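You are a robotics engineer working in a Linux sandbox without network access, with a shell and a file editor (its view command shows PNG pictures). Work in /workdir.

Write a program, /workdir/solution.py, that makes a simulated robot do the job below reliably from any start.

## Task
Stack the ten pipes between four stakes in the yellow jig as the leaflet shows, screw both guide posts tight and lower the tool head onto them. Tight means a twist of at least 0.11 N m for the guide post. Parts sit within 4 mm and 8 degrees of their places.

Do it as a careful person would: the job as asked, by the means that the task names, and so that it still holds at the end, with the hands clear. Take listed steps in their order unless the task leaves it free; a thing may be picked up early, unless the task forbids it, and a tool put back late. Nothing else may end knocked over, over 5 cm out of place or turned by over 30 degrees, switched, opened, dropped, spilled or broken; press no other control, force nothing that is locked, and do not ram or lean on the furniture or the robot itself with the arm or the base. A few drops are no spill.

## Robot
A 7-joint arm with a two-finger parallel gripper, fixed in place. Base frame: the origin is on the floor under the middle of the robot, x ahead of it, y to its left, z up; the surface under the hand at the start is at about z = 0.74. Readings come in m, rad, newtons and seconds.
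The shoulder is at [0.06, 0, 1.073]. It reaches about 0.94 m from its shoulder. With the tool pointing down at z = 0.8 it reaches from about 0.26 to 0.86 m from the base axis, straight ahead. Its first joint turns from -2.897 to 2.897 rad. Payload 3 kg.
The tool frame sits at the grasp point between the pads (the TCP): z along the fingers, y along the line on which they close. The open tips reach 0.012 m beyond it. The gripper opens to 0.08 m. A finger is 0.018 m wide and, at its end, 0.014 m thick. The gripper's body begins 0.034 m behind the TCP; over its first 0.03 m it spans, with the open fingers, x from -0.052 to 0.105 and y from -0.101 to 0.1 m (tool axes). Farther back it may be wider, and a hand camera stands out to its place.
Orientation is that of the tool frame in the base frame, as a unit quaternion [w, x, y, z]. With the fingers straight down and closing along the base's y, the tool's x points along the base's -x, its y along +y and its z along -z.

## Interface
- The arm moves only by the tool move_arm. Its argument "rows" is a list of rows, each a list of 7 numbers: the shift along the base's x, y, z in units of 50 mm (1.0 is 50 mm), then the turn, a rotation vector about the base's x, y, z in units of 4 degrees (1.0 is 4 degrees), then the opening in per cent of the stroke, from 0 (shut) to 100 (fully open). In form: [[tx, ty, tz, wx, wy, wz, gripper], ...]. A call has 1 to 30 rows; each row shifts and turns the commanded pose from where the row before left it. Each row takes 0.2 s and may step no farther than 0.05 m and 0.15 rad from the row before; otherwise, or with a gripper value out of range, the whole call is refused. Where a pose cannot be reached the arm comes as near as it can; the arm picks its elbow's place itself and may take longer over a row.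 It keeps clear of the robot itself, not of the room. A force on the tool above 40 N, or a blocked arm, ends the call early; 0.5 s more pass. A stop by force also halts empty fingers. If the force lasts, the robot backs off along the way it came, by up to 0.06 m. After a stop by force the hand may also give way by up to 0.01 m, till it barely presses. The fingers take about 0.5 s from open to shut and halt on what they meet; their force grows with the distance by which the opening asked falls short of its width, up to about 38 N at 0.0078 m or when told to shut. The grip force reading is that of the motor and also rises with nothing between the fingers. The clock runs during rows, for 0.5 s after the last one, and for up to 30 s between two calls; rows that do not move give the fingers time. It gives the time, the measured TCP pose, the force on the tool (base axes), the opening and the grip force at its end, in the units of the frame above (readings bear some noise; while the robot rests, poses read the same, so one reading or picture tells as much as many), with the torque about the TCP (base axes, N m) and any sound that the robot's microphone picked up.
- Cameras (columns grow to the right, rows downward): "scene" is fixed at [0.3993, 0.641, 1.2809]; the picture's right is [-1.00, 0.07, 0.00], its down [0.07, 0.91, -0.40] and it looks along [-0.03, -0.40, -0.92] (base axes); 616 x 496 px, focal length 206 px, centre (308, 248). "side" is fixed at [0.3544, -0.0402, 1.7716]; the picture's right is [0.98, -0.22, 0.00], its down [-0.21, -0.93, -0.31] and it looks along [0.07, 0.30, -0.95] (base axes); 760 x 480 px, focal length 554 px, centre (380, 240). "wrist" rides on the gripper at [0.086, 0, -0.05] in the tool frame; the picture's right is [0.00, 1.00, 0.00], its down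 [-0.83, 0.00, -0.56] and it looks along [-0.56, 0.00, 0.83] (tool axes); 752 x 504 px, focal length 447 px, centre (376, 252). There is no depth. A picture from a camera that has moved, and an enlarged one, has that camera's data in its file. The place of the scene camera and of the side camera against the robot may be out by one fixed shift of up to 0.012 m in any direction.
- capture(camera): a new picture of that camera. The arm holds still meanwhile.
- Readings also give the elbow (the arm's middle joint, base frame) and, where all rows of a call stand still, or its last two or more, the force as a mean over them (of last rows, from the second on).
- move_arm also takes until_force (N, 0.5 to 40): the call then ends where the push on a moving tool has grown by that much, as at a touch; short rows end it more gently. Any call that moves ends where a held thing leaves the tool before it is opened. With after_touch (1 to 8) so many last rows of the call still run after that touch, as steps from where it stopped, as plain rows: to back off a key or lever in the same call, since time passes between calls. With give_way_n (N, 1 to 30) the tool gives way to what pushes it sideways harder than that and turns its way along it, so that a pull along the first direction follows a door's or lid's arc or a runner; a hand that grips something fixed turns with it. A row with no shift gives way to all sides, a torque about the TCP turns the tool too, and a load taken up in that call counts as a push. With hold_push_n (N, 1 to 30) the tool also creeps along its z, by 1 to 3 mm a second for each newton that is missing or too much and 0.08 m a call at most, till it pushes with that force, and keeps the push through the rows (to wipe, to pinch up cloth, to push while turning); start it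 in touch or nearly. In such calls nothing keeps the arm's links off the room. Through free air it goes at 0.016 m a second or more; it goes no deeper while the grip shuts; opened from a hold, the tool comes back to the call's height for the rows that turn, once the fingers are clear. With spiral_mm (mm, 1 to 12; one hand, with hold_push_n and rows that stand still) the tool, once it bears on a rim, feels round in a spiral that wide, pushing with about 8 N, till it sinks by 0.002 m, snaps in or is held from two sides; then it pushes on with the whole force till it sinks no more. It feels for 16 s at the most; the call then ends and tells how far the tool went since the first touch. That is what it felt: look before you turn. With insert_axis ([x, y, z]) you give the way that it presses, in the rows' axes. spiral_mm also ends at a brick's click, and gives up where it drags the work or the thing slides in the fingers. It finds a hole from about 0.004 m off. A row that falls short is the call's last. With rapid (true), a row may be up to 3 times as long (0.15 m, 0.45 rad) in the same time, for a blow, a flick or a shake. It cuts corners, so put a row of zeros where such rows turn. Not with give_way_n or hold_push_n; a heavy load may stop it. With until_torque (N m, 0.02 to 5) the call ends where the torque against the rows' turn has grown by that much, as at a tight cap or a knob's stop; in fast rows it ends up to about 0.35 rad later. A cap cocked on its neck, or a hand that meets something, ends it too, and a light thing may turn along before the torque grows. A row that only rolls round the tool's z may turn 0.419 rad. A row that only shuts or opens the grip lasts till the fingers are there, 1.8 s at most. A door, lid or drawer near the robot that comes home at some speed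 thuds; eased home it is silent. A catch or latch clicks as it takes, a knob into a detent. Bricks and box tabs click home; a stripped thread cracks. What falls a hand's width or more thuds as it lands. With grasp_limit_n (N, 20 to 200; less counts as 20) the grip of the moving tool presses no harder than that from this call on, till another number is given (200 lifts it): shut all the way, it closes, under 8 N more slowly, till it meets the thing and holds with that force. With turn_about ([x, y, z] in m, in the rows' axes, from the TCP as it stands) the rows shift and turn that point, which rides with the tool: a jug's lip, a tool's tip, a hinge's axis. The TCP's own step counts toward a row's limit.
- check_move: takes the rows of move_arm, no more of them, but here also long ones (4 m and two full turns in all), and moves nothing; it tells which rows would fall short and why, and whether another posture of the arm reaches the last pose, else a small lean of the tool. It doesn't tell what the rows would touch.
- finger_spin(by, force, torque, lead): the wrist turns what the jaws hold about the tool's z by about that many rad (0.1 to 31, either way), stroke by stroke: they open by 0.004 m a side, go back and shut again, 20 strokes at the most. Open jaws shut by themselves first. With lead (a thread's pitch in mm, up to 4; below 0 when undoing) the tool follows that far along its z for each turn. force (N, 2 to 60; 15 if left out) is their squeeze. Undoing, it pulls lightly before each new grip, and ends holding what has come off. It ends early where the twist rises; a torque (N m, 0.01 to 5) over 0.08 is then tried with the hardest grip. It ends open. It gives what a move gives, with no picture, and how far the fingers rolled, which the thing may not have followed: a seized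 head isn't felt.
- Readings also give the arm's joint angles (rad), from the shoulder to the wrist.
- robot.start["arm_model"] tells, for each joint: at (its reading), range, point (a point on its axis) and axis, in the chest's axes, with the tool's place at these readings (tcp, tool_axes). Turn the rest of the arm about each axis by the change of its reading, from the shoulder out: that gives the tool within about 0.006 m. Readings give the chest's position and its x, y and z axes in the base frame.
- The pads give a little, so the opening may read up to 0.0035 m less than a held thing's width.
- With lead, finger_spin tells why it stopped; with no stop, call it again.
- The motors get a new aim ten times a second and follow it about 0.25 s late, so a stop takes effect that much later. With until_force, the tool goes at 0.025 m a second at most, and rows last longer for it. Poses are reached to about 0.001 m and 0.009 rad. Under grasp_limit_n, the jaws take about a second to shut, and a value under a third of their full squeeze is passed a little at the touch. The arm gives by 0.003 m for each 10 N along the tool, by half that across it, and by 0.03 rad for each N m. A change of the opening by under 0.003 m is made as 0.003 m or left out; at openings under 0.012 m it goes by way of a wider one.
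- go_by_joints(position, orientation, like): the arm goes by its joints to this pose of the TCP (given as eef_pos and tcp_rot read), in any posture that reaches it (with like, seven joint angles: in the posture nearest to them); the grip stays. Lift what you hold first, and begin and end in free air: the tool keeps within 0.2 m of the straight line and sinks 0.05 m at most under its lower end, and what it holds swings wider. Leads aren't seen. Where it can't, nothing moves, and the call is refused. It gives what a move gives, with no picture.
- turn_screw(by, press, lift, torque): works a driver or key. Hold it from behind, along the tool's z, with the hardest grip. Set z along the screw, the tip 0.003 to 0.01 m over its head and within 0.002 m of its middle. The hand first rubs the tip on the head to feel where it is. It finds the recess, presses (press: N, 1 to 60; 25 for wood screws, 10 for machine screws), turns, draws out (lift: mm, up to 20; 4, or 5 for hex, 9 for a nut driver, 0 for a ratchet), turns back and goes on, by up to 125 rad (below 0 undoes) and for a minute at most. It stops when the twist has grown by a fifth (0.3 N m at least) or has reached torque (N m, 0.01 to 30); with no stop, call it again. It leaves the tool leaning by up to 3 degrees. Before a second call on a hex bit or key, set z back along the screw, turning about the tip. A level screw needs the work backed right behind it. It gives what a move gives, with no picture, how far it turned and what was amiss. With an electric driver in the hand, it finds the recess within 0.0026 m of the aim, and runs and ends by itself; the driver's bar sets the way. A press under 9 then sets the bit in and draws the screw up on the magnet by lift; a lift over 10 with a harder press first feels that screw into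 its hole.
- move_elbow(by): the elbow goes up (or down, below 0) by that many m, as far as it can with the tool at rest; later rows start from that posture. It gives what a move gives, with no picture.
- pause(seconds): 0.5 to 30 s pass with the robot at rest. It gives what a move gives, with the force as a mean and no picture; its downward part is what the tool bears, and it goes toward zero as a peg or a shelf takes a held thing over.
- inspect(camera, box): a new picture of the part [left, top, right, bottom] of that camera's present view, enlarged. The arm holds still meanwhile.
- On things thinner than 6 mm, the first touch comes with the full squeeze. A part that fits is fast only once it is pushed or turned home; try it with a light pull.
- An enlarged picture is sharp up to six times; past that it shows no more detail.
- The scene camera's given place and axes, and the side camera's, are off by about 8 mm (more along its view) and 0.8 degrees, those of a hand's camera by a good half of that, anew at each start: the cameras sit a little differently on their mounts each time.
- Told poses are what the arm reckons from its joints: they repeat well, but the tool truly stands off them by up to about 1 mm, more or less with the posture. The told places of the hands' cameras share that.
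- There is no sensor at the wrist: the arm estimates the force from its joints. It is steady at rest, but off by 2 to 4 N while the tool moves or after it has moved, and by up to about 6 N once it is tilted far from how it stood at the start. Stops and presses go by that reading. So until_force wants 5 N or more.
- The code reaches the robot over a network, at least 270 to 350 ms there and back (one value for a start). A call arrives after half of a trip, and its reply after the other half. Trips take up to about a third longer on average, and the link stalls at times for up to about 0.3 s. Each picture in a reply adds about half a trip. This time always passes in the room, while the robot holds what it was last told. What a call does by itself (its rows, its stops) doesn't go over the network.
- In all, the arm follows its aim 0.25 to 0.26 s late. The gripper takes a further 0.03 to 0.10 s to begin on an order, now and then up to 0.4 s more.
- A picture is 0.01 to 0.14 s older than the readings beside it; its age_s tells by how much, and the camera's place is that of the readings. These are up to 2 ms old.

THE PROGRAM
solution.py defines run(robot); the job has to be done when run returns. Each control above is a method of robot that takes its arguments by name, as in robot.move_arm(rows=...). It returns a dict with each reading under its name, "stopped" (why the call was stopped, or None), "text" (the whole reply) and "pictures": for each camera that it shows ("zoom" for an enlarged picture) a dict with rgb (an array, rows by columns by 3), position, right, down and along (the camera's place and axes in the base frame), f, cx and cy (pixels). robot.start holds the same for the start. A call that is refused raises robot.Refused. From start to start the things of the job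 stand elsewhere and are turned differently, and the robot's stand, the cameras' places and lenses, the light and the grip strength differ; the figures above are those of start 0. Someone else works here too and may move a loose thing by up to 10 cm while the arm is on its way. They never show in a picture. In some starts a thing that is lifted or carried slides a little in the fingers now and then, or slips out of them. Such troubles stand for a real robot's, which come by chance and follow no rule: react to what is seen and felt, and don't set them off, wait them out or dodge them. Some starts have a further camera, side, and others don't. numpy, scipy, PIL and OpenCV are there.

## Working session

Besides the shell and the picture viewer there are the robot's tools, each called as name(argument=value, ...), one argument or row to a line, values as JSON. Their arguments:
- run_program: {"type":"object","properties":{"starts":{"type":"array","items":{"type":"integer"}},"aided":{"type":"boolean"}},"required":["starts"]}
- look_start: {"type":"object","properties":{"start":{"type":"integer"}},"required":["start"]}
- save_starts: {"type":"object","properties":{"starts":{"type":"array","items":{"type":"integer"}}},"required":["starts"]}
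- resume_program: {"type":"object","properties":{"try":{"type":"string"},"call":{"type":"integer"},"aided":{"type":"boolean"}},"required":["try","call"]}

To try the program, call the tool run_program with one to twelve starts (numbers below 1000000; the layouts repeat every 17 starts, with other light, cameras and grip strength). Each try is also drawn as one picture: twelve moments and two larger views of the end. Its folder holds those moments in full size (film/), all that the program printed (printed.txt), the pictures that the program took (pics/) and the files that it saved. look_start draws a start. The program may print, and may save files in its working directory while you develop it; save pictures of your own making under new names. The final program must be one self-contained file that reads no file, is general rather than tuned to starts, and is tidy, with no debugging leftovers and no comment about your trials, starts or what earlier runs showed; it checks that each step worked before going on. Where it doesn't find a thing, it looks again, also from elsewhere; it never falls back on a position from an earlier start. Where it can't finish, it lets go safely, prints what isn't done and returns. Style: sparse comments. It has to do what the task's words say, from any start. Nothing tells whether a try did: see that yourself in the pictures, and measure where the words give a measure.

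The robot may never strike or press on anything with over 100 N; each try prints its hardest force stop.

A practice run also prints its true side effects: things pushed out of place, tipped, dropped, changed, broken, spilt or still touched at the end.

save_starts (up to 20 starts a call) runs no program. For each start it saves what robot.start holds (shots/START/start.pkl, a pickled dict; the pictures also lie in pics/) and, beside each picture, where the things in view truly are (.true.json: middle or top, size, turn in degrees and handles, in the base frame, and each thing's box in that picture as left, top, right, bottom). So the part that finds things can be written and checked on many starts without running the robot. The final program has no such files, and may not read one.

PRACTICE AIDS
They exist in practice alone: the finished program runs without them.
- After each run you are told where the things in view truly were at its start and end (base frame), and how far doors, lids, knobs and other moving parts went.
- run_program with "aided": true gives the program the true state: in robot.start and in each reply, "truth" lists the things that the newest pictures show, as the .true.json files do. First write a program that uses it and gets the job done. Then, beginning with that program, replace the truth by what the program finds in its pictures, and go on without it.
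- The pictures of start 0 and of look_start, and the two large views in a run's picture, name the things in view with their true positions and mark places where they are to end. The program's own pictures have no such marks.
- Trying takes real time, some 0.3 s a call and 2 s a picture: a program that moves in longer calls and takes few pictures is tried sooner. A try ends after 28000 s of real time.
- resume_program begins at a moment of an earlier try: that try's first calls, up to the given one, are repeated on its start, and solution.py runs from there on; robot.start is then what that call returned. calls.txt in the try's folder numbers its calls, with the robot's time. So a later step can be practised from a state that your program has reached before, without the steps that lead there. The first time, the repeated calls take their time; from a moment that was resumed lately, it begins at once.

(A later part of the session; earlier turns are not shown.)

run_program(
  starts=[319],
  aided=true,
)

```text
start 319: the program ran to its end; ended at 920 s after 360 calls; force stops 0; side effects: none; picture: runs/022_start319/film.png
truly, at the start (base frame, m): short pipe middle [0.204, 0.556, 0.771], turned 45.0 degrees; short pipe middle [0.574, 0.185, 0.771], turned 45.0 degrees; short pipe middle [0.247, 0.603, 0.771], turned 45.0 degrees; short pipe middle [0.616, 0.234, 0.771], turned 45.0 degrees; short pipe middle [0.289, 0.652, 0.771], turned 45.0 degrees; short pipe middle [0.662, 0.279, 0.771], turned 45.0 degrees; short pipe middle [0.337, 0.694, 0.771], turned 45.0 degrees; short pipe middle [0.705, 0.326, 0.771], turned 45.0 degrees; short pipe middle [0.38, 0.742, 0.771], turned 45.0 degrees; short pipe middle [0.757, 0.365, 0.771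], turned 45.0 degrees; blue stake middle [0.136, 0.688, 0.783], turned -45.0 degrees; blue stake middle [0.175, 0.727, 0.783], turned -45.0 degrees; blue stake middle [0.214, 0.765, 0.783], turned -45.0 degrees; blue stake middle [0.253, 0.804, 0.783], turned -45.0 degrees; red tool head middle [0.384, 0.321, 0.783], turned -47.0 degrees; guide post middle [0.728, 0.148, 0.854], turned -45.0 degrees
truly, at the end (base frame, m): short pipe middle [0.49, 0.449, 0.79], turned -45.0 degrees; short pipe middle [0.519, 0.423, 0.791], turned -45.0 degrees; short pipe middle [0.436, 0.504, 0.791], turned -45.0 degrees; short pipe middle [0.463, 0.476, 0.791], turned -45.0 degrees; short pipe middle [0.477, 0.463, 0.818], turned -45.0 degrees; short pipe middle [0.505, 0.436, 0.818], turned -45.0 degrees; short pipe middle [0.491, 0.449, 0.845], turned -45.0 degrees; short pipe middle [0.449, 0.49, 0.818], turned -45.0 degrees; short pipe middle [0.477, 0.463, 0.873], turned -45.0 degrees; short pipe middle [0.464, 0.477, 0.845], turned 135.0 degrees; blue stake middle [0.568, 0.436, 0.789], turned -60.0 degrees; blue stake middle [0.451, 0.554, 0.789], turned -30.0 degrees; blue stake middle [0.504, 0.373, 0.789], turned -60.0 degrees; blue stake middle [0.387, 0.49, 0.789], turned -43.0 degrees; red tool head middle [0.478, 0.464, 0.94], turned -45.0 degrees; guide post middle [0.39, 0.551, 0.862], turned 95.0 degrees
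['LOST guide post at [271.   6. 363.]', 'Looking again: stopped in row 15: the held thing left the tool; the co', 'Done: the stack is built, the posts are tight, the head is on.', '10 pipe 2.0 4 stake 1.2 1 head 1.7 1 post 1.0'] [2.5 1.3 0.8]
```

```bash
cd /workdir && grep -n -B3 -A3 "hold_push" runs/022_start319/log.txt | cut -c1-220 | head -60; ls runs | tail -80 | tr '\n' ' '; for r in 014 015 016; do echo $r $(cat runs/${r}_start*/log.txt | grep -c hold_push) $(ls -d runs/${r}_* | wc -l); done
```

```text
14-  92.9    align jig/other 1 pic 12 0.56 moved [1.  0.2 0. ] turn 0.0 
15-  97.5    move_arm {'until_force': 7.5} z 0.8219 F [-1.4, -1.3, 2.6] Tz 0.27 w 0.0113 stopped in row 10: TOUCH 
16-  97.5    feel short 25.0
17: 101.2    move_arm {'hold_push_n': 9, 'spiral_mm': 4, 'insert_axis': [0, 0, -1]} z 0.8020 F [-1.6, -0.7, -0.2] Tz 0.04 w 0.0113 stopped in row 5: it sank and bears again, or is held from two sides ['the tool went sinc
18- 105.7    align stake 1 pic 13 0.44 moved [ 0.6  0.4 -0.8] turn 0.1 err [ 0.4  0.4 -0.7]
19- 105.7 PLAN stake 1 0 t 0.1 [-401.  -26.   55.] tilt 0 yaw 9 span 0.650 -> [-83.  45.  62.] tilt 0 yaw 50 span 0.592 g [ 0.   0.  12.5]
20- 112.3    align stake 1 pic 14 0.48 moved [0.8 2.3 0.1] turn 0.0 err [ 1.2  0.2 -0.4]
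008_start204 008_start205 008_start206 008_start207 008_start208 008_start209 008_start210 008_start211 008_start212 009_start0 010_start301 010_start302 010_start303 011_start303 012_start304 012_start305 012_start306 012_start307 012_start308 012_start309 012_start310 012_start311 012_start312 012_start313 012_start314 012_start315 013_start316 013_start317 013_start318 014_start1001 014_start1002 014_start1003 014_start1004 014_start2005 014_start2006 014_start2007 014_start2008 014_start3009 014_start3010 014_start4011 014_start4012 015_start4012 016_start4012 017_start319 017_start320 017_start321 017_start322 017_start323 017_start324 017_start325 017_start326 017_start327 017_start328 017_start329 017_start330 018_start9001 018_start9002 018_start9003 018_start9004 018_start9005 018_start9006 018_start9007 018_start9008 018_start9009 018_start9010 019_start0 020_start0 021_start319 021_start323 021_start331 021_start332 021_start333 021_start334 021_start335 021_start336 021_start337 021_start338 021_start339 021_start340 022_start319 014 12 12
015 0 1
016 0 1cat: 'runs/015_start*/log.txt': No such file or directory
cat: 'runs/016_start*/log.txt': No such file or directory
```

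```bash
cd /workdir && for r in 012 013 014 017 018; do echo $r wiggles $(cat runs/${r}_start*/log.txt | grep -c hold_push) runs $(ls -d runs/${r}_* | wc -l); done; sed -n 1,60p runs/022_start319/log.txt | cut -c1-200; for s in 319 331 333 334 338 323 332 336 337 339 340; do grep -h -A2 inhand runs/021_start$s/log.txt | cut -c1-130; done
```

```text
012 wiggles 8 runs 12
013 wiggles 5 runs 3
014 wiggles 12 runs 12
017 wiggles 18 runs 12
018 wiggles 8 runs 10
  25.4    align jig/other 4 pic 4 0.59 moved [-2.9 -2.7  0.1] turn 0.5 
  25.4    align jig/other 4 pic 4 0.59 moved [-0.  0.  0.] turn 0.1 
  25.4 CAL True [ 0.3  0.1  0.5  6.9 -3.1  0.6] [179.  179.  156.5] [0.4771, 0.4623, 0.7401]
  59.7 search pipe 10 of 10 views 10 pic 10 t 3.2 [0.54, 0.54, 0.53, 0.5, 0.58, 0.53, 0.52, 0.48, 0.45, 0.48]
  59.7 search stake 4 of 4 views 10 pic 10 t 1.9 [0.64, 0.62, 0.48, 0.58]
  59.7 search tool head 1 of 1 views 10 pic 10 t 1.5 [0.45] [  35. -167.   65.] [-0.0, 0.02, 1.0]
  59.7 search guide post 2 of 2 views 10 pic 10 t 1.7 [0.42, 0.39] [399.  43. 141.] [0.0, -0.01, 1.0] [400. -47. 141.] [0.0, -0.01, 1.0]
  59.7 PLAN stake 1 0 t 0.1 [-400.  -81.   56.] tilt 0 yaw 21 span 0.606 -> [83. 45. 62.] tilt 0 yaw 49 span 0.585 g [ 0.   0.  12.5]
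  78.8    align stake 1 pic 11 0.51 moved [0.5 2.  0.1] turn 0.0 err [ 1.7 -0.1  0.4]
  83.8    move_arm {'until_force': 7.5} z 0.7956 F [-0.8, -1.6, -0.1] Tz 0.03 w 0.0236  
  83.8    feel short 0.5
  85.0    grip 0.0113 44.7 [1.25, 0.82, 0.24, 1.6, -0.26, 0.75, -0.22]
  92.9    inhand stake pic 12 0.47 n 1 w 0.0113 moved [ 0.7  0.2 -0.3] turn 0.7 err [ 1.7  0.2 -0.2]
  92.9    align jig/other 1 pic 12 0.56 moved [1.  0.2 0. ] turn 0.0 
  97.5    move_arm {'until_force': 7.5} z 0.8219 F [-1.4, -1.3, 2.6] Tz 0.27 w 0.0113 stopped in row 10: TOUCH 
  97.5    feel short 25.0
 101.2    move_arm {'hold_push_n': 9, 'spiral_mm': 4, 'insert_axis': [0, 0, -1]} z 0.8020 F [-1.6, -0.7, -0.2] Tz 0.04 w 0.0113 stopped in row 5: it sank and bears again, or is held from two sides ['t
 105.7    align stake 1 pic 13 0.44 moved [ 0.6  0.4 -0.8] turn 0.1 err [ 0.4  0.4 -0.7]
 105.7 PLAN stake 1 0 t 0.1 [-401.  -26.   55.] tilt 0 yaw 9 span 0.650 -> [-83.  45.  62.] tilt 0 yaw 50 span 0.592 g [ 0.   0.  12.5]
 112.3    align stake 1 pic 14 0.48 moved [0.8 2.3 0.1] turn 0.0 err [ 1.2  0.2 -0.4]
 117.3    move_arm {'until_force': 7.5} z 0.7950 F [-0.6, -1.2, 0.6] Tz 0.09 w 0.0243  
 117.3    feel short 0.4
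 118.5    grip 0.0113 44.4 [1.27, 0.96, 0.2, 1.34, -0.21, 0.87, -0.05]
 125.0    inhand stake pic 15 0.41 n 1 w 0.0113 moved [-0.5  0.6 -0.3] turn 0.6 err [ 0.1  1.3 -2.1]
 125.0    align jig/other 1 pic 15 0.48 moved [0.8 1.4 0. ] turn 0.0 
 131.9    move_arm {'until_force': 7.5} z 0.8012 F [-0.7, 0.3, 1.2] Tz 0.33 w 0.0113 stopped in row 20: TOUCH 
 131.9    feel short 4.3
 136.6    align stake 1 pic 16 0.42 moved [1.  1.5 0.1] turn 0.1 err [ 1.  -0.4  0.2]
 136.6 PLAN stake 1 0 t 0.1 [-400.   29.   55.] tilt 6 yaw 26 span 0.677 -> [ 83. -45.  62.] tilt 6 yaw 50 span 0.484 g [ 0.   0.  12.5]
 141.9    align stake 1 pic 17 0.50 moved [0.8 2.5 0.1] turn 0.0 err [ 0.2  1.  -0.7]
 147.0    move_arm {'until_force': 7.5} z 0.7944 F [-0.8, -1.1, 0.6] Tz 0.15 w 0.0243  
 147.0    feel short 1.1
 148.2    grip 0.0113 44.1 [1.2, 1.08, 0.26, 1.14, -0.23, 0.85, -0.38]
 156.5    inhand stake pic 18 0.41 n 1 w 0.0113 moved [ 0.4  0.7 -0.3] turn 0.6 err [ 0.4  0.8 -2.1]
 156.5    align jig/other 1 pic 18 0.54 moved [0.4 0.1 0. ] turn 0.0 
 163.1    move_arm {'until_force': 7.5} z 0.8005 F [-1.4, 0.5, 5.6] Tz 0.19 w 0.0113  
 163.1    feel short 3.8
 168.2    align stake 1 pic 19 0.42 moved [ 0.2  0.1 -0.2] turn 0.0 err [ 1.3 -0.1 -0.1]
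 168.2 PLAN stake 1 0 t 0.0 [-400.   84.   55.] tilt 18 yaw 13 span 0.688 -> [-83. -45.  62.] tilt 18 yaw 49 span 0.470 g [ 0.   0.  12.5]
 175.3    align stake 1 pic 20 0.50 moved [1.3 2.8 0.2] turn 0.0 err [ 0.3  1.  -0.6]
 180.4    move_arm {'until_force': 7.5} z 0.7947 F [-1.1, -1.3, -1.7] Tz 0.15 w 0.0243  
 180.4    feel short 0.3
 181.7    grip 0.0113 43.8 [1.22, 1.16, 0.18, 1.04, -0.11, 0.64, -0.23]
 188.3    inhand stake pic 21 0.46 n 1 w 0.011 moved [  0.3   0.4 -32. ] turn 0.6 err [-0.9  1.8 -2.2]
 188.3    align jig/other 1 pic 21 0.48 moved [-0.   1.9  0.1] turn 0.0 
 194.7    move_arm {'until_force': 7.5} z 0.8311 F [-1.0, 1.5, 3.9] Tz 0.13 w 0.011  
 194.7    feel short 3.0
 200.2    align stake 1 pic 22 0.46 moved [0.7 1.  0.7] turn 0.0 err [ 1.3 -0.4  0.8]
 200.2 PLAN pipe 1 0 t 0.0 [ 268. -130.   35.] tilt 7 yaw 115 span 0.450 -> [58. -4. 55.] tilt 0 yaw 3 span 0.536 g [-4.5  0.  -4. ]
 206.0    align pipe 1 pic 23 0.47 moved [-0.   0.3 -0. ] turn 0.8 err [0.8 0.8 0.1]
 211.0    move_arm {'until_force': 7.5} z 0.7756 F [0.6, -1.2, -0.4] Tz -0.01 w 0.0461  
 211.0    feel short 0.5
 212.7    grip 0.0329 44.2 [0.09, 0.54, 0.21, 2.26, -0.18, 0.25, -1.92]
 220.4    mouth 1.00 moved [0.8 0.6 0.8]
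 220.4    inhand pipe pic 24 1.00 n 1 w 0.0329 moved [0.8 0.6 0.8] turn 0.0 err [ 1.7 -0.2  0.2]
 224.4    move_arm {'until_force': 7.5} z 0.7943 F [-0.2, -1.9, -1.9] Tz 0.08 w 0.0329 stopped in row 8: TOUCH 
 224.4    feel short 5.7
 230.8    mouth 1.00 moved [0.6 1.  0. ]
 230.8    align pipe 1 pic 25 0.37 moved [-0.3 -0.  -0.1] turn 0.1 err [ 0.9 -0.4 -1. ]
 230.8 PLAN pipe 1 0 t 0.0 [-255. -127.   36.] tilt 7 yaw 60 span 0.471 -> [ 7. -4. 62.] tilt 0 yaw -2 span 0.534 g [-4.5  0.  -4. ]
  95.2    inhand stake pic 12 0.45 n 1 w 0.0113 moved [ 1.   0.5 -0.3] turn 0.7 err [ 1.5  0.1 -0.2]
  95.2    align jig/other 1 pic 12 0.56 moved [1.1 0.2 0. ] turn 0.0 
 100.0    move_arm {'until_force': 7.5} z 0.8204 F [-1.2, -0.8, -0.7] Tz -0.04 w 0.0113 stopped in row 11: TOUCH 
  95.6    inhand stake pic 12 0.50 n 1 w 0.0113 moved [ 1.5 -1.2  0.1] turn 0.2 err [ 1.2 -0.8  0.2]
  95.6    align jig/other 1 pic 12 0.54 moved [-0.1 -0.3  0. ] turn 0.0 
 100.5    move_arm {'until_force': 7.5} z 0.8215 F [-1.6, -1.1, 1.4] Tz 0.01 w 0.0113 stopped in row 11: TOUCH 
  93.8    inhand stake pic 12 0.40 n 1 w 0.0114 moved [ 0.5 -0.1 -0.4] turn 0.9 err [0.6 0.7 0.1]
  93.8    align jig/other 1 pic 12 0.57 moved [-0.3 -0.1  0. ] turn 0.0 
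  98.8    move_arm {'until_force': 7.5} z 0.8216 F [-0.3, 0.5, 1.9] Tz -0.09 w 0.0114 stopped in row 11: TOUCH 
 104.9    inhand stake pic 12 0.42 n 1 w 0.0117 moved [ 0.3 -0.1 -0.3] turn 0.6 err [-0.2 -0.1 -0.6]
 104.9    align jig/other 1 pic 12 0.56 moved [ 0.8 -0.3  0. ] turn 0.0 
 109.8    move_arm {'until_force': 7.5} z 0.8208 F [0.0, 0.0, -0.4] Tz 0.27 w 0.0117 stopped in row 11: TOUCH 
  96.6    inhand stake pic 12 0.49 n 1 w 0.0116 moved [ 1.   0.1 -0.1] turn 0.3 err [ 1.4  0.1 -0.4]
  96.6    align jig/other 1 pic 12 0.57 moved [ 0.3 -0.2 -0. ] turn 0.0 
 101.2    move_arm {'until_force': 7.5} z 0.8212 F [0.3, 0.2, -2.5] Tz -0.03 w 0.0116 stopped in row 10: TOUCH 
 108.0    inhand stake pic 12 0.51 n 1 w 0.0112 moved [-1.2 -0.4 -0.3] turn 0.5 err [-0.9 -1.1 -1.3]
 108.0    align jig/other 1 pic 12 0.54 moved [-1.3 -0.1  0. ] turn 0.0 
 114.2    move_arm {'until_force': 7.5} z 0.8010 F [-0.3, -0.1, 0.3] Tz 0.14 w 0.0112 stopped in row 18: TOUCH 
  96.7    inhand stake pic 12 0.48 n 1 w 0.0115 moved [-0.  -0.6  0.1] turn 0.0 err [ 0.4 -0.6 -0.4]
  96.7    align jig/other 1 pic 12 0.55 moved [-1.   0.8  0. ] turn 0.0 
 103.2    move_arm {'until_force': 7.5} z 0.8014 F [0.2, 0.9, 1.1] Tz -0.07 w 0.0115 stopped in row 19: TOUCH 
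 101.3    inhand stake pic 12 0.46 n 1 w 0.0113 moved [-0.2 -0.7 -0.3] turn 0.7 err [ 0.3 -0.1 -1.4]
 101.3    align jig/other 1 pic 12 0.57 moved [-0.5  0.3  0. ] turn 0.0 
 108.0    move_arm {'until_force': 7.5} z 0.8007 F [-1.5, 1.0, 1.0] Tz 0.17 w 0.0113 stopped in row 20: TOUCH 
 109.6    inhand stake pic 12 0.51 n 1 w 0.0114 moved [ 0.9 -0.6  0. ] turn 0.1 err [ 0.6  0.1 -0.8]
 109.6    align jig/other 1 pic 12 0.53 moved [-1.  1.  0.] turn 0.0 
 116.3    move_arm {'until_force': 7.5} z 0.8013 F [0.2, -0.5, -0.1] Tz 0.03 w 0.0114 stopped in row 20: TOUCH 
  98.2    inhand stake pic 12 0.46 n 1 w 0.0116 moved [ 0.2 -1.1 -0. ] turn 0.1 err [ 0.  -0.5 -0.6]
  98.2    align jig/other 1 pic 12 0.52 moved [-0.2  0.2  0. ] turn 0.0 
 104.4    move_arm {'until_force': 7.5} z 0.8016 F [-1.1, -1.7, 2.4] Tz -0.03 w 0.0116 stopped in row 19: TOUCH 
  96.1    inhand stake pic 12 0.51 n 1 w 0.0115 moved [ 0.4 -0.3  0.1] turn 0.0 err [-0.8 -0.2 -1.4]
  96.1    align jig/other 1 pic 12 0.53 moved [0.3 0.1 0. ] turn 0.0 
 102.5    move_arm {'until_force': 7.5} z 0.8009 F [-3.2, -0.4, 2.6] Tz -0.1 w 0.0115 stopped in row 19: TOUCH 
```

run_program(
  starts=[323,331,332,333,334,335,336,337,338,339,340,341],
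  aided=true,
)

```text
start 323: the program ran to its end; ended at 952 s after 367 calls; force stops 0; side effects: none; picture: runs/023_start323/film.png
truly, at the start (base frame, m): short pipe middle [0.204, 0.414, 0.771], turned 45.0 degrees; short pipe middle [0.574, 0.044, 0.771], turned 45.0 degrees; short pipe middle [0.247, 0.462, 0.771], turned 45.0 degrees; short pipe middle [0.616, 0.093, 0.771], turned 45.0 degrees; short pipe middle [0.289, 0.51, 0.771], turned 45.0 degrees; short pipe middle [0.662, 0.137, 0.771], turned 45.0 degrees; short pipe middle [0.337, 0.553, 0.771], turned 45.0 degrees; short pipe middle [0.705, 0.185, 0.771], turned 45.0 degrees; short pipe middle [0.379, 0.601, 0.771], turned 45.0 degrees; short pipe middle [0.757, 0.223, 0.771], turned 45.0 degrees; blue stake middle [0.136, 0.546, 0.783], turned -45.0 degrees; blue stake middle [0.175, 0.585, 0.783], turned -45.0 degrees; blue stake middle [0.214, 0.624, 0.783], turned -45.0 degrees; blue stake middle [0.253, 0.663, 0.783], turned -45.0 degrees; red tool head middle [0.371, 0.22, 0.783], turned -44.0 degrees; guide post middle [0.728, 0.007, 0.854], turned -45.0 degrees
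truly, at the end (base frame, m): short pipe middle [0.519, 0.281, 0.79], turned -45.0 degrees; short pipe middle [0.49, 0.307, 0.79], turned -45.0 degrees; short pipe middle [0.464, 0.336, 0.79], turned -45.0 degrees; short pipe middle [0.437, 0.363, 0.791], turned -45.0 degrees; short pipe middle [0.505, 0.295, 0.818], turned -45.0 degrees; short pipe middle [0.476, 0.321, 0.818], turned -45.0 degrees; short pipe middle [0.451, 0.35, 0.818], turned -45.0 degrees; short pipe middle [0.491, 0.308, 0.845], turned -45.0 degrees; short pipe middle [0.465, 0.336, 0.845], turned -45.0 degrees; short pipe middle [0.478, 0.322, 0.873], turned 135.0 degrees; blue stake middle [0.568, 0.295, 0.789], turned -60.0 degrees; blue stake middle [0.451, 0.412, 0.789], turned -45.0 degrees; blue stake middle [0.504, 0.231, 0.789], turned -60.0 degrees; blue stake middle [0.387, 0.349, 0.789], turned -76.0 degrees; red tool head middle [0.478, 0.322, 0.939], turned -45.0 degrees; guide post middle [0.39, 0.409, 0.862], turned 1.0 degrees
['push True 0.3', 'Looking again: the guide post slid in the fingers.', 'Done: the stack is built, the posts are tight, the head is on.', '10 pipe 1.8 4 stake 0.9 1 head 1.5 1 post 0.8'] [1.3 0.9 1. ]

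start 331: the program ran to its end; ended at 892 s after 340 calls; force stops 0; side effects: none; picture: runs/023_start331/film.png
truly, at the start (base frame, m): short pipe middle [0.168, 0.52, 0.771], turned 45.0 degrees; short pipe middle [0.539, 0.15, 0.771], turned 45.0 degrees; short pipe middle [0.212, 0.568, 0.771], turned 45.0 degrees; short pipe middle [0.58, 0.199, 0.771], turned 45.0 degrees; short pipe middle [0.254, 0.616, 0.771], turned 45.0 degrees; short pipe middle [0.626, 0.243, 0.771], turned 45.0 degrees; short pipe middle [0.301, 0.659, 0.771], turned 45.0 degrees; short pipe middle [0.669, 0.291, 0.771], turned 45.0 degrees; short pipe middle [0.344, 0.707, 0.771], turned 45.0 degrees; short pipe middle [0.721, 0.33, 0.771], turned 45.0 degrees; blue stake middle [0.101, 0.652, 0.783], turned -45.0 degrees; blue stake middle [0.14, 0.691, 0.783], turned -45.0 degrees; blue stake middle [0.179, 0.73, 0.783], turned -45.0 degrees; blue stake middle [0.217, 0.769, 0.783], turned -45.0 degrees; red tool head middle [0.326, 0.331, 0.783], turned -49.0 degrees; guide post middle [0.693, 0.113, 0.854], turned -45.0 degrees
truly, at the end (base frame, m): short pipe middle [0.455, 0.414, 0.79], turned -45.0 degrees; short pipe middle [0.483, 0.387, 0.791], turned -45.0 degrees; short pipe middle [0.401, 0.469, 0.791], turned -45.0 degrees; short pipe middle [0.428, 0.441, 0.79], turned -45.0 degrees; short pipe middle [0.441, 0.427, 0.818], turned -45.0 degrees; short pipe middle [0.47, 0.401, 0.818], turned -45.0 degrees; short pipe middle [0.455, 0.414, 0.845], turned -45.0 degrees; short pipe middle [0.415, 0.455, 0.818], turned -45.0 degrees; short pipe middle [0.442, 0.428, 0.873], turned -45.0 degrees; short pipe middle [0.428, 0.441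, 0.845], turned 135.0 degrees; blue stake middle [0.532, 0.401, 0.789], turned -45.0 degrees; blue stake middle [0.415, 0.519, 0.789], turned -30.0 degrees; blue stake middle [0.469, 0.337, 0.789], turned -45.0 degrees; blue stake middle [0.352, 0.455, 0.789], turned -30.0 degrees; red tool head middle [0.442, 0.428, 0.94], turned -45.0 degrees; guide post middle [0.354, 0.515, 0.862], turned 0.0 degrees
['Done: the stack is built, the posts are tight, the head is on.', '10 pipe 1.2 4 stake 0.8 1 head 0.3 1 post 0.5'] [1.2 0.6 0.7]

start 332: the program ran to its end; ended at 886 s after 341 calls; force stops 0; side effects: none; picture: runs/023_start332/film.png
truly, at the start (base frame, m): short pipe middle [0.274, 0.485, 0.771], turned 45.0 degrees; short pipe middle [0.645, 0.114, 0.771], turned 45.0 degrees; short pipe middle [0.318, 0.532, 0.771], turned 45.0 degrees; short pipe middle [0.687, 0.163, 0.771], turned 45.0 degrees; short pipe middle [0.36, 0.581, 0.771], turned 45.0 degrees; short pipe middle [0.732, 0.208, 0.771], turned 45.0 degrees; short pipe middle [0.407, 0.624, 0.771], turned 45.0 degrees; short pipe middle [0.775, 0.255, 0.771], turned 45.0 degrees; short pipe middle [0.45, 0.671, 0.771], turned 45.0 degrees; short pipe middle [0.827, 0.294, 0.771], turned 45.0 degrees; blue stake middle [0.207, 0.617, 0.783], turned -45.0 degrees; blue stake middle [0.246, 0.656, 0.783], turned -45.0 degrees; blue stake middle [0.285, 0.695, 0.783], turned -45.0 degrees; blue stake middle [0.324, 0.734, 0.783], turned -45.0 degrees; red tool head middle [0.468, 0.297, 0.783], turned 148.0 degrees; guide post middle [0.799, 0.078, 0.854], turned -45.0 degrees
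truly, at the end (base frame, m): short pipe middle [0.589, 0.351, 0.79], turned -45.0 degrees; short pipe middle [0.562, 0.378, 0.79], turned -45.0 degrees; short pipe middle [0.534, 0.406, 0.79], turned -45.0 degrees; short pipe middle [0.507, 0.433, 0.79], turned -45.0 degrees; short pipe middle [0.575, 0.364, 0.818], turned -45.0 degrees; short pipe middle [0.547, 0.392, 0.818], turned -45.0 degrees; short pipe middle [0.522, 0.421, 0.818], turned -45.0 degrees; short pipe middle [0.561, 0.378, 0.845], turned -45.0 degrees; short pipe middle [0.535, 0.406, 0.845], turned -45.0 degrees; short pipe middle [0.548, 0.392, 0.872], turned 135.0 degrees; blue stake middle [0.639, 0.366, 0.789], turned -60.0 degrees; blue stake middle [0.521, 0.483, 0.789], turned -45.0 degrees; blue stake middle [0.575, 0.302, 0.789], turned -60.0 degrees; blue stake middle [0.458, 0.419, 0.789], turned -85.0 degrees; red tool head middle [0.549, 0.393, 0.94], turned 135.0 degrees; guide post middle [0.46, 0.48, 0.862], turned 6.0 degrees
['Done: the stack is built, the posts are tight, the head is on.', '10 pipe 1.7 4 stake 0.8 1 head 1.1 2 post 0.5'] [1.4 0.6 0.8]

start 333: the program ran to its end; ended at 1316 s after 478 calls; force stops 0; side effects: none; picture: runs/023_start333/film.png
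truly, at the start (base frame, m): short pipe middle [0.133, 0.556, 0.771], turned 45.0 degrees; short pipe middle [0.504, 0.185, 0.771], turned 45.0 degrees; short pipe middle [0.176, 0.603, 0.771], turned 45.0 degrees; short pipe middle [0.545, 0.234, 0.771], turned 45.0 degrees; short pipe middle [0.218, 0.652, 0.771], turned 45.0 degrees; short pipe middle [0.591, 0.279, 0.771], turned 45.0 degrees; short pipe middle [0.266, 0.694, 0.771], turned 45.0 degrees; short pipe middle [0.634, 0.326, 0.771], turned 45.0 degrees; short pipe middle [0.309, 0.742, 0.771], turned 45.0 degrees; short pipe middle [0.686, 0.365, 0.771], turned 45.0 degrees; blue stake middle [0.066, 0.688, 0.783], turned -45.0 degrees; blue stake middle [0.104, 0.727, 0.783], turned -45.0 degrees; blue stake middle [0.143, 0.765, 0.783], turned -45.0 degrees; blue stake middle [0.182, 0.804, 0.783], turned -45.0 degrees; red tool head middle [0.31, 0.332, 0.783], turned -43.0 degrees; guide post middle [0.658, 0.148, 0.854], turned -45.0 degrees
truly, at the end (base frame, m): short pipe middle [0.42, 0.449, 0.79], turned -45.0 degrees; short pipe middle [0.448, 0.422, 0.79], turned -45.0 degrees; short pipe middle [0.366, 0.504, 0.791], turned -45.0 degrees; short pipe middle [0.393, 0.477, 0.791], turned -45.0 degrees; short pipe middle [0.406, 0.462, 0.818], turned -45.0 degrees; short pipe middle [0.434, 0.436, 0.818], turned -45.0 degrees; short pipe middle [0.421, 0.449, 0.845], turned -45.0 degrees; short pipe middle [0.38, 0.491, 0.818], turned -45.0 degrees; short pipe middle [0.407, 0.463, 0.872], turned -45.0 degrees; short pipe middle [0.393, 0.477, 0.845], turned 135.0 degrees; blue stake middle [0.497, 0.436, 0.789], turned -60.0 degrees; blue stake middle [0.38, 0.553, 0.789], turned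 -30.0 degrees; blue stake middle [0.437, 0.465, 0.758], turned 55.0 degrees; blue stake middle [0.434, 0.373, 0.789], turned -60.0 degrees; red tool head middle [0.31, 0.332, 0.783], turned -43.0 degrees; guide post middle [0.658, 0.148, 0.854], turned -45.0 degrees
['LOST stake at [ 73. -39. 185.]', 'Looking again: stopped in row 10: the held thing left the tool; the co', 'Stopping: no stake can be brought to its place.', 'Not done: place 1 x stake, place 1 x tool head, place 2 x guide post, ', '10 pipe 1.2 4 stake 74.0 1 head 226.1 1 post 279.8'] [1.9 1.  0.8]

start 334: the program ran to its end; ended at 912 s after 342 calls; force stops 0; side effects: none; picture: runs/023_start334/film.png
truly, at the start (base frame, m): short pipe middle [0.204, 0.556, 0.771], turned 45.0 degrees; short pipe middle [0.574, 0.185, 0.771], turned 45.0 degrees; short pipe middle [0.247, 0.603, 0.771], turned 45.0 degrees; short pipe middle [0.616, 0.234, 0.771], turned 45.0 degrees; short pipe middle [0.289, 0.652, 0.771], turned 45.0 degrees; short pipe middle [0.662, 0.279, 0.771], turned 45.0 degrees; short pipe middle [0.337, 0.694, 0.771], turned 45.0 degrees; short pipe middle [0.705, 0.326, 0.771], turned 45.0 degrees; short pipe middle [0.38, 0.742, 0.771], turned 45.0 degrees; short pipe middle [0.757, 0.365, 0.771], turned 45.0 degrees; blue stake middle [0.136, 0.688, 0.783], turned -45.0 degrees; blue stake middle [0.175, 0.727, 0.783], turned -45.0 degrees; blue stake middle [0.214, 0.765, 0.783], turned -45.0 degrees; blue stake middle [0.253, 0.804, 0.783], turned -45.0 degrees; red tool head middle [0.381, 0.361, 0.783], turned -44.0 degrees; guide post middle [0.728, 0.148, 0.854], turned -45.0 degrees
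truly, at the end (base frame, m): short pipe middle [0.491, 0.449, 0.79], turned -45.0 degrees; short pipe middle [0.519, 0.423, 0.79], turned -45.0 degrees; short pipe middle [0.435, 0.503, 0.791], turned -45.0 degrees; short pipe middle [0.464, 0.477, 0.79], turned -45.0 degrees; short pipe middle [0.477, 0.463, 0.818], turned -45.0 degrees; short pipe middle [0.505, 0.436, 0.818], turned -45.0 degrees; short pipe middle [0.491, 0.45, 0.845], turned -45.0 degrees; short pipe middle [0.449, 0.49, 0.818], turned -45.0 degrees; short pipe middle [0.477, 0.463, 0.873], turned -45.0 degrees; short pipe middle [0.464, 0.477, 0.845], turned 135.0 degrees; blue stake middle [0.568, 0.436, 0.789], turned -45.0 degrees; blue stake middle [0.45, 0.554, 0.789], turned -30.0 degrees; blue stake middle [0.504, 0.372, 0.789], turned -90.0 degrees; blue stake middle [0.387, 0.49, 0.789], turned -15.0 degrees; red tool head middle [0.477, 0.463, 0.94], turned -45.0 degrees; guide post middle [0.39, 0.551, 0.862], turned 0.0 degrees
['Done: the stack is built, the posts are tight, the head is on.', '10 pipe 1.7 4 stake 0.8 1 head 0.3 1 post 1.0'] [1.4 0.5 0.7]

start 335: the program ran to its end; ended at 969 s after 381 calls; force stops 0; side effects: none; picture: runs/023_start335/film.png
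truly, at the start (base frame, m): short pipe middle [0.31, 0.52, 0.771], turned 45.0 degrees; short pipe middle [0.68, 0.15, 0.771], turned 45.0 degrees; short pipe middle [0.353, 0.568, 0.771], turned 45.0 degrees; short pipe middle [0.722, 0.199, 0.771], turned 45.0 degrees; short pipe middle [0.395, 0.616, 0.771], turned 45.0 degrees; short pipe middle [0.768, 0.243, 0.771], turned 45.0 degrees; short pipe middle [0.443, 0.659, 0.771], turned 45.0 degrees; short pipe middle [0.811, 0.291, 0.771], turned 45.0 degrees; short pipe middle [0.486, 0.707, 0.771], turned 45.0 degrees; short pipe middle [0.863, 0.329, 0.771], turned 45.0 degrees; blue stake middle [0.242, 0.652, 0.783], turned -45.0 degrees; blue stake middle [0.281, 0.691, 0.783], turned -45.0 degrees; blue stake middle [0.32, 0.73, 0.783], turned -45.0 degrees; blue stake middle [0.359, 0.769, 0.783], turned -45.0 degrees; red tool head middle [0.515, 0.333, 0.783], turned 176.0 degrees; guide post middle [0.834, 0.113, 0.854], turned -45.0 degrees
truly, at the end (base frame, m): short pipe middle [0.625, 0.387, 0.791], turned -45.0 degrees; short pipe middle [0.597, 0.414, 0.79], turned -45.0 degrees; short pipe middle [0.571, 0.442, 0.791], turned -45.0 degrees; short pipe middle [0.543, 0.469, 0.79], turned -45.0 degrees; short pipe middle [0.611, 0.4, 0.818], turned -45.0 degrees; short pipe middle [0.584, 0.428, 0.818], turned -45.0 degrees; short pipe middle [0.557, 0.456, 0.818], turned -45.0 degrees; short pipe middle [0.598, 0.414, 0.845], turned -45.0 degrees; short pipe middle [0.571, 0.442, 0.845], turned -45.0 degrees; short pipe middle [0.584, 0.428, 0.872], turned 135.0 degrees; blue stake middle [0.674, 0.401, 0.789], turned -60.0 degrees; blue stake middle [0.557, 0.518, 0.789], turned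 -45.0 degrees; blue stake middle [0.61, 0.337, 0.789], turned -75.0 degrees; blue stake middle [0.493, 0.455, 0.789], turned 0.0 degrees; red tool head middle [0.583, 0.427, 0.939], turned 135.0 degrees; guide post middle [0.496, 0.515, 0.862], turned -2.0 degrees
['Looking again: the guide post slid in the fingers.', 'Done: the stack is built, the posts are tight, the head is on.', '10 pipe 2.1 4 stake 0.9 1 head 1.2 1 post 0.8'] [1.1 0.8 0.8]

start 336: the program ran to its end; ended at 899 s after 341 calls; force stops 0; side effects: none; picture: runs/023_start336/film.png
truly, at the start (base frame, m): short pipe middle [0.204, 0.556, 0.771], turned 45.0 degrees; short pipe middle [0.574, 0.185, 0.771], turned 45.0 degrees; short pipe middle [0.247, 0.603, 0.771], turned 45.0 degrees; short pipe middle [0.616, 0.234, 0.771], turned 45.0 degrees; short pipe middle [0.289, 0.652, 0.771], turned 45.0 degrees; short pipe middle [0.662, 0.279, 0.771], turned 45.0 degrees; short pipe middle [0.337, 0.694, 0.771], turned 45.0 degrees; short pipe middle [0.705, 0.326, 0.771], turned 45.0 degrees; short pipe middle [0.379, 0.742, 0.771], turned 45.0 degrees; short pipe middle [0.757, 0.365, 0.771], turned 45.0 degrees; blue stake middle [0.136, 0.688, 0.783], turned -45.0 degrees; blue stake middle [0.175, 0.727, 0.783], turned -45.0 degrees; blue stake middle [0.214, 0.765, 0.783], turned -45.0 degrees; blue stake middle [0.253, 0.804, 0.783], turned -45.0 degrees; red tool head middle [0.384, 0.321, 0.783], turned -47.0 degrees; guide post middle [0.728, 0.148, 0.854], turned -45.0 degrees
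truly, at the end (base frame, m): short pipe middle [0.518, 0.422, 0.79], turned -45.0 degrees; short pipe middle [0.491, 0.45, 0.79], turned -45.0 degrees; short pipe middle [0.464, 0.478, 0.791], turned -45.0 degrees; short pipe middle [0.436, 0.504, 0.79], turned -45.0 degrees; short pipe middle [0.505, 0.436, 0.818], turned -45.0 degrees; short pipe middle [0.477, 0.463, 0.818], turned -45.0 degrees; short pipe middle [0.449, 0.49, 0.818], turned -45.0 degrees; short pipe middle [0.491, 0.449, 0.845], turned -45.0 degrees; short pipe middle [0.463, 0.477, 0.845], turned -45.0 degrees; short pipe middle [0.477, 0.463, 0.872], turned 135.0 degrees; blue stake middle [0.568, 0.436, 0.789], turned -45.0 degrees; blue stake middle [0.451, 0.554, 0.789], turned -30.0 degrees; blue stake middle [0.504, 0.372, 0.789], turned -60.0 degrees; blue stake middle [0.387, 0.49, 0.789], turned -30.0 degrees; red tool head middle [0.477, 0.463, 0.94], turned -45.0 degrees; guide post middle [0.39, 0.551, 0.862], turned 1.0 degrees
['Done: the stack is built, the posts are tight, the head is on.', '10 pipe 2.1 4 stake 1.2 1 head 0.3 1 post 1.0'] [1.6 0.8 1. ]

start 337: the program ran to its end; ended at 956 s after 355 calls; force stops 0; side effects: none; picture: runs/023_start337/film.png
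truly, at the start (base frame, m): short pipe middle [0.274, 0.485, 0.771], turned 45.0 degrees; short pipe middle [0.645, 0.114, 0.771], turned 45.0 degrees; short pipe middle [0.318, 0.532, 0.771], turned 45.0 degrees; short pipe middle [0.686, 0.163, 0.771], turned 45.0 degrees; short pipe middle [0.36, 0.581, 0.771], turned 45.0 degrees; short pipe middle [0.732, 0.208, 0.771], turned 45.0 degrees; short pipe middle [0.407, 0.624, 0.771], turned 45.0 degrees; short pipe middle [0.775, 0.256, 0.771], turned 45.0 degrees; short pipe middle [0.45, 0.671, 0.771], turned 45.0 degrees; short pipe middle [0.827, 0.294, 0.771], turned 45.0 degrees; blue stake middle [0.207, 0.617, 0.783], turned -45.0 degrees; blue stake middle [0.246, 0.656, 0.783], turned -45.0 degrees; blue stake middle [0.285, 0.695, 0.783], turned -45.0 degrees; blue stake middle [0.324, 0.734, 0.783], turned -45.0 degrees; red tool head middle [0.459, 0.273, 0.783], turned -51.0 degrees; guide post middle [0.799, 0.078, 0.854], turned -45.0 degrees
truly, at the end (base frame, m): short pipe middle [0.588, 0.35, 0.79], turned -45.0 degrees; short pipe middle [0.562, 0.378, 0.79], turned -45.0 degrees; short pipe middle [0.534, 0.406, 0.79], turned -45.0 degrees; short pipe middle [0.507, 0.434, 0.79], turned -45.0 degrees; short pipe middle [0.575, 0.364, 0.818], turned -45.0 degrees; short pipe middle [0.548, 0.392, 0.818], turned -45.0 degrees; short pipe middle [0.52, 0.42, 0.818], turned -45.0 degrees; short pipe middle [0.561, 0.377, 0.845], turned -45.0 degrees; short pipe middle [0.535, 0.407, 0.845], turned -45.0 degrees; short pipe middle [0.548, 0.392, 0.872], turned 135.0 degrees; blue stake middle [0.639, 0.366, 0.789], turned -60.0 degrees; blue stake middle [0.521, 0.483, 0.789], turned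 -45.0 degrees; blue stake middle [0.575, 0.302, 0.789], turned -60.0 degrees; blue stake middle [0.458, 0.419, 0.789], turned -29.0 degrees; red tool head middle [0.548, 0.392, 0.94], turned -45.0 degrees; guide post middle [0.46, 0.48, 0.862], turned 0.0 degrees
["Looking again: a tool head isn't where it should be.", 'Done: the stack is built, the posts are tight, the head is on.', '10 pipe 2.1 4 stake 0.8 1 head 0.7 1 post 0.5'] [1.4 0.6 0.8]

start 338: the program ran to its end; ended at 874 s after 342 calls; force stops 0; side effects: none; picture: runs/023_start338/film.png
truly, at the start (base frame, m): short pipe middle [0.168, 0.52, 0.771], turned 45.0 degrees; short pipe middle [0.539, 0.15, 0.771], turned 45.0 degrees; short pipe middle [0.212, 0.568, 0.771], turned 45.0 degrees; short pipe middle [0.58, 0.199, 0.771], turned 45.0 degrees; short pipe middle [0.254, 0.616, 0.771], turned 45.0 degrees; short pipe middle [0.626, 0.243, 0.771], turned 45.0 degrees; short pipe middle [0.301, 0.659, 0.771], turned 45.0 degrees; short pipe middle [0.669, 0.291, 0.771], turned 45.0 degrees; short pipe middle [0.344, 0.707, 0.771], turned 45.0 degrees; short pipe middle [0.721, 0.329, 0.771], turned 45.0 degrees; blue stake middle [0.101, 0.652, 0.783], turned -45.0 degrees; blue stake middle [0.14, 0.691, 0.783], turned -45.0 degrees; blue stake middle [0.179, 0.73, 0.783], turned -45.0 degrees; blue stake middle [0.218, 0.769, 0.783], turned -45.0 degrees; red tool head middle [0.354, 0.284, 0.783], turned -48.0 degrees; guide post middle [0.693, 0.113, 0.854], turned -45.0 degrees
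truly, at the end (base frame, m): short pipe middle [0.455, 0.414, 0.79], turned -45.0 degrees; short pipe middle [0.484, 0.388, 0.79], turned -45.0 degrees; short pipe middle [0.401, 0.469, 0.79], turned -45.0 degrees; short pipe middle [0.429, 0.442, 0.79], turned -45.0 degrees; short pipe middle [0.442, 0.428, 0.818], turned -45.0 degrees; short pipe middle [0.47, 0.401, 0.818], turned -45.0 degrees; short pipe middle [0.456, 0.414, 0.845], turned -45.0 degrees; short pipe middle [0.415, 0.455, 0.818], turned -45.0 degrees; short pipe middle [0.443, 0.428, 0.873], turned -45.0 degrees; short pipe middle [0.428, 0.441, 0.845], turned 135.0 degrees; blue stake middle [0.533, 0.401, 0.789], turned -45.0 degrees; blue stake middle [0.415, 0.518, 0.789], turned -30.0 degrees; blue stake middle [0.469, 0.337, 0.789], turned -46.0 degrees; blue stake middle [0.352, 0.455, 0.789], turned -43.0 degrees; red tool head middle [0.442, 0.427, 0.939], turned -45.0 degrees; guide post middle [0.354, 0.515, 0.862], turned 0.0 degrees
['Done: the stack is built, the posts are tight, the head is on.', '10 pipe 1.7 4 stake 0.7 1 head 1.2 1 post 0.5'] [1.6 0.7 0.8]

start 339: the program ran to its end; ended at 858 s after 342 calls; force stops 0; side effects: none; picture: runs/023_start339/film.png
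truly, at the start (base frame, m): short pipe middle [0.204, 0.485, 0.771], turned 45.0 degrees; short pipe middle [0.574, 0.114, 0.771], turned 45.0 degrees; short pipe middle [0.247, 0.532, 0.771], turned 45.0 degrees; short pipe middle [0.616, 0.163, 0.771], turned 45.0 degrees; short pipe middle [0.289, 0.581, 0.771], turned 45.0 degrees; short pipe middle [0.662, 0.208, 0.771], turned 45.0 degrees; short pipe middle [0.337, 0.624, 0.771], turned 45.0 degrees; short pipe middle [0.705, 0.256, 0.771], turned 45.0 degrees; short pipe middle [0.379, 0.671, 0.771], turned 45.0 degrees; short pipe middle [0.757, 0.294, 0.771], turned 45.0 degrees; blue stake middle [0.136, 0.617, 0.783], turned -45.0 degrees; blue stake middle [0.175, 0.656, 0.783], turned -45.0 degrees; blue stake middle [0.214, 0.695, 0.783], turned -45.0 degrees; blue stake middle [0.253, 0.734, 0.783], turned -45.0 degrees; red tool head middle [0.404, 0.312, 0.783], turned 144.0 degrees; guide post middle [0.728, 0.078, 0.854], turned -45.0 degrees
truly, at the end (base frame, m): short pipe middle [0.518, 0.351, 0.791], turned -45.0 degrees; short pipe middle [0.491, 0.379, 0.79], turned -45.0 degrees; short pipe middle [0.464, 0.407, 0.791], turned -45.0 degrees; short pipe middle [0.436, 0.433, 0.791], turned -45.0 degrees; short pipe middle [0.505, 0.365, 0.818], turned -45.0 degrees; short pipe middle [0.477, 0.392, 0.818], turned -45.0 degrees; short pipe middle [0.45, 0.42, 0.818], turned -45.0 degrees; short pipe middle [0.491, 0.379, 0.845], turned -45.0 degrees; short pipe middle [0.464, 0.407, 0.845], turned -45.0 degrees; short pipe middle [0.477, 0.392, 0.873], turned 135.0 degrees; blue stake middle [0.568, 0.365, 0.789], turned -60.0 degrees; blue stake middle [0.45, 0.483, 0.789],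 turned -45.0 degrees; blue stake middle [0.504, 0.302, 0.789], turned -90.0 degrees; blue stake middle [0.387, 0.42, 0.789], turned -76.0 degrees; red tool head middle [0.477, 0.392, 0.94], turned 135.0 degrees; guide post middle [0.39, 0.48, 0.862], turned 15.0 degrees
['Done: the stack is built, the posts are tight, the head is on.', '10 pipe 1.4 4 stake 0.9 1 head 0.7 1 post 0.8'] [1.6 0.9 1.7]

start 340: the program ran to its end; ended at 887 s after 344 calls; force stops 0; side effects: none; picture: runs/023_start340/film.png
truly, at the start (base frame, m): short pipe middle [0.204, 0.414, 0.771], turned 45.0 degrees; short pipe middle [0.574, 0.044, 0.771], turned 45.0 degrees; short pipe middle [0.247, 0.462, 0.771], turned 45.0 degrees; short pipe middle [0.616, 0.093, 0.771], turned 45.0 degrees; short pipe middle [0.289, 0.51, 0.771], turned 45.0 degrees; short pipe middle [0.662, 0.137, 0.771], turned 45.0 degrees; short pipe middle [0.337, 0.553, 0.771], turned 45.0 degrees; short pipe middle [0.705, 0.185, 0.771], turned 45.0 degrees; short pipe middle [0.379, 0.601, 0.771], turned 45.0 degrees; short pipe middle [0.757, 0.223, 0.771], turned 45.0 degrees; blue stake middle [0.136, 0.546, 0.783], turned -45.0 degrees; blue stake middle [0.175, 0.585, 0.783], turned -45.0 degrees; blue stake middle [0.214, 0.624, 0.783], turned -45.0 degrees; blue stake middle [0.253, 0.663, 0.783], turned -45.0 degrees; red tool head middle [0.371, 0.22, 0.783], turned -44.0 degrees; guide post middle [0.728, 0.007, 0.854], turned -45.0 degrees
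truly, at the end (base frame, m): short pipe middle [0.492, 0.309, 0.79], turned -45.0 degrees; short pipe middle [0.519, 0.281, 0.791], turned -45.0 degrees; short pipe middle [0.437, 0.363, 0.79], turned -45.0 degrees; short pipe middle [0.463, 0.335, 0.79], turned -45.0 degrees; short pipe middle [0.477, 0.321, 0.818], turned -45.0 degrees; short pipe middle [0.505, 0.295, 0.818], turned -45.0 degrees; short pipe middle [0.491, 0.308, 0.845], turned -45.0 degrees; short pipe middle [0.451, 0.35, 0.818], turned -45.0 degrees; short pipe middle [0.477, 0.322, 0.873], turned -45.0 degrees; short pipe middle [0.464, 0.336, 0.845], turned 135.0 degrees; blue stake middle [0.568, 0.295, 0.789], turned -60.0 degrees; blue stake middle [0.451, 0.412, 0.789], turned -45.0 degrees; blue stake middle [0.504, 0.231, 0.789], turned -60.0 degrees; blue stake middle [0.387, 0.349, 0.789], turned -75.0 degrees; red tool head middle [0.477, 0.322, 0.94], turned -45.0 degrees; guide post middle [0.39, 0.409, 0.862], turned 0.0 degrees
['Done: the stack is built, the posts are tight, the head is on.', '10 pipe 1.7 4 stake 0.9 1 head 0.3 1 post 0.8'] [1.9 1.  1.3]

start 341: the program ran to its end; ended at 886 s after 350 calls; force stops 0; side effects: none; picture: runs/023_start341/film.png
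truly, at the start (base frame, m): short pipe middle [0.274, 0.485, 0.771], turned 45.0 degrees; short pipe middle [0.645, 0.114, 0.771], turned 45.0 degrees; short pipe middle [0.318, 0.532, 0.771], turned 45.0 degrees; short pipe middle [0.687, 0.163, 0.771], turned 45.0 degrees; short pipe middle [0.36, 0.581, 0.771], turned 45.0 degrees; short pipe middle [0.732, 0.208, 0.771], turned 45.0 degrees; short pipe middle [0.407, 0.624, 0.771], turned 45.0 degrees; short pipe middle [0.775, 0.255, 0.771], turned 45.0 degrees; short pipe middle [0.45, 0.671, 0.771], turned 45.0 degrees; short pipe middle [0.827, 0.294, 0.771], turned 45.0 degrees; blue stake middle [0.207, 0.617, 0.783], turned -45.0 degrees; blue stake middle [0.246, 0.656, 0.783], turned -45.0 degrees; blue stake middle [0.285, 0.695, 0.783], turned -45.0 degrees; blue stake middle [0.324, 0.734, 0.783], turned -45.0 degrees; red tool head middle [0.455, 0.294, 0.783], turned -49.0 degrees; guide post middle [0.799, 0.078, 0.854], turned -45.0 degrees
truly, at the end (base frame, m): short pipe middle [0.589, 0.351, 0.79], turned -45.0 degrees; short pipe middle [0.562, 0.379, 0.791], turned -45.0 degrees; short pipe middle [0.536, 0.408, 0.791], turned -45.0 degrees; short pipe middle [0.507, 0.434, 0.79], turned -45.0 degrees; short pipe middle [0.576, 0.365, 0.818], turned -45.0 degrees; short pipe middle [0.548, 0.392, 0.818], turned -45.0 degrees; short pipe middle [0.521, 0.42, 0.818], turned -45.0 degrees; short pipe middle [0.562, 0.378, 0.845], turned -45.0 degrees; short pipe middle [0.535, 0.407, 0.845], turned -45.0 degrees; short pipe middle [0.548, 0.392, 0.873], turned 135.0 degrees; blue stake middle [0.639, 0.366, 0.789], turned -60.0 degrees; blue stake middle [0.521, 0.483, 0.789],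 turned -45.0 degrees; blue stake middle [0.575, 0.302, 0.789], turned -60.0 degrees; blue stake middle [0.458, 0.42, 0.789], turned -30.0 degrees; red tool head middle [0.548, 0.392, 0.94], turned -45.0 degrees; guide post middle [0.46, 0.48, 0.862], turned 0.0 degrees
['push True 0.0', 'Done: the stack is built, the posts are tight, the head is on.', '10 pipe 2.6 4 stake 0.7 1 head 0.7 1 post 0.5'] [1.5 0.7 1. ]
```

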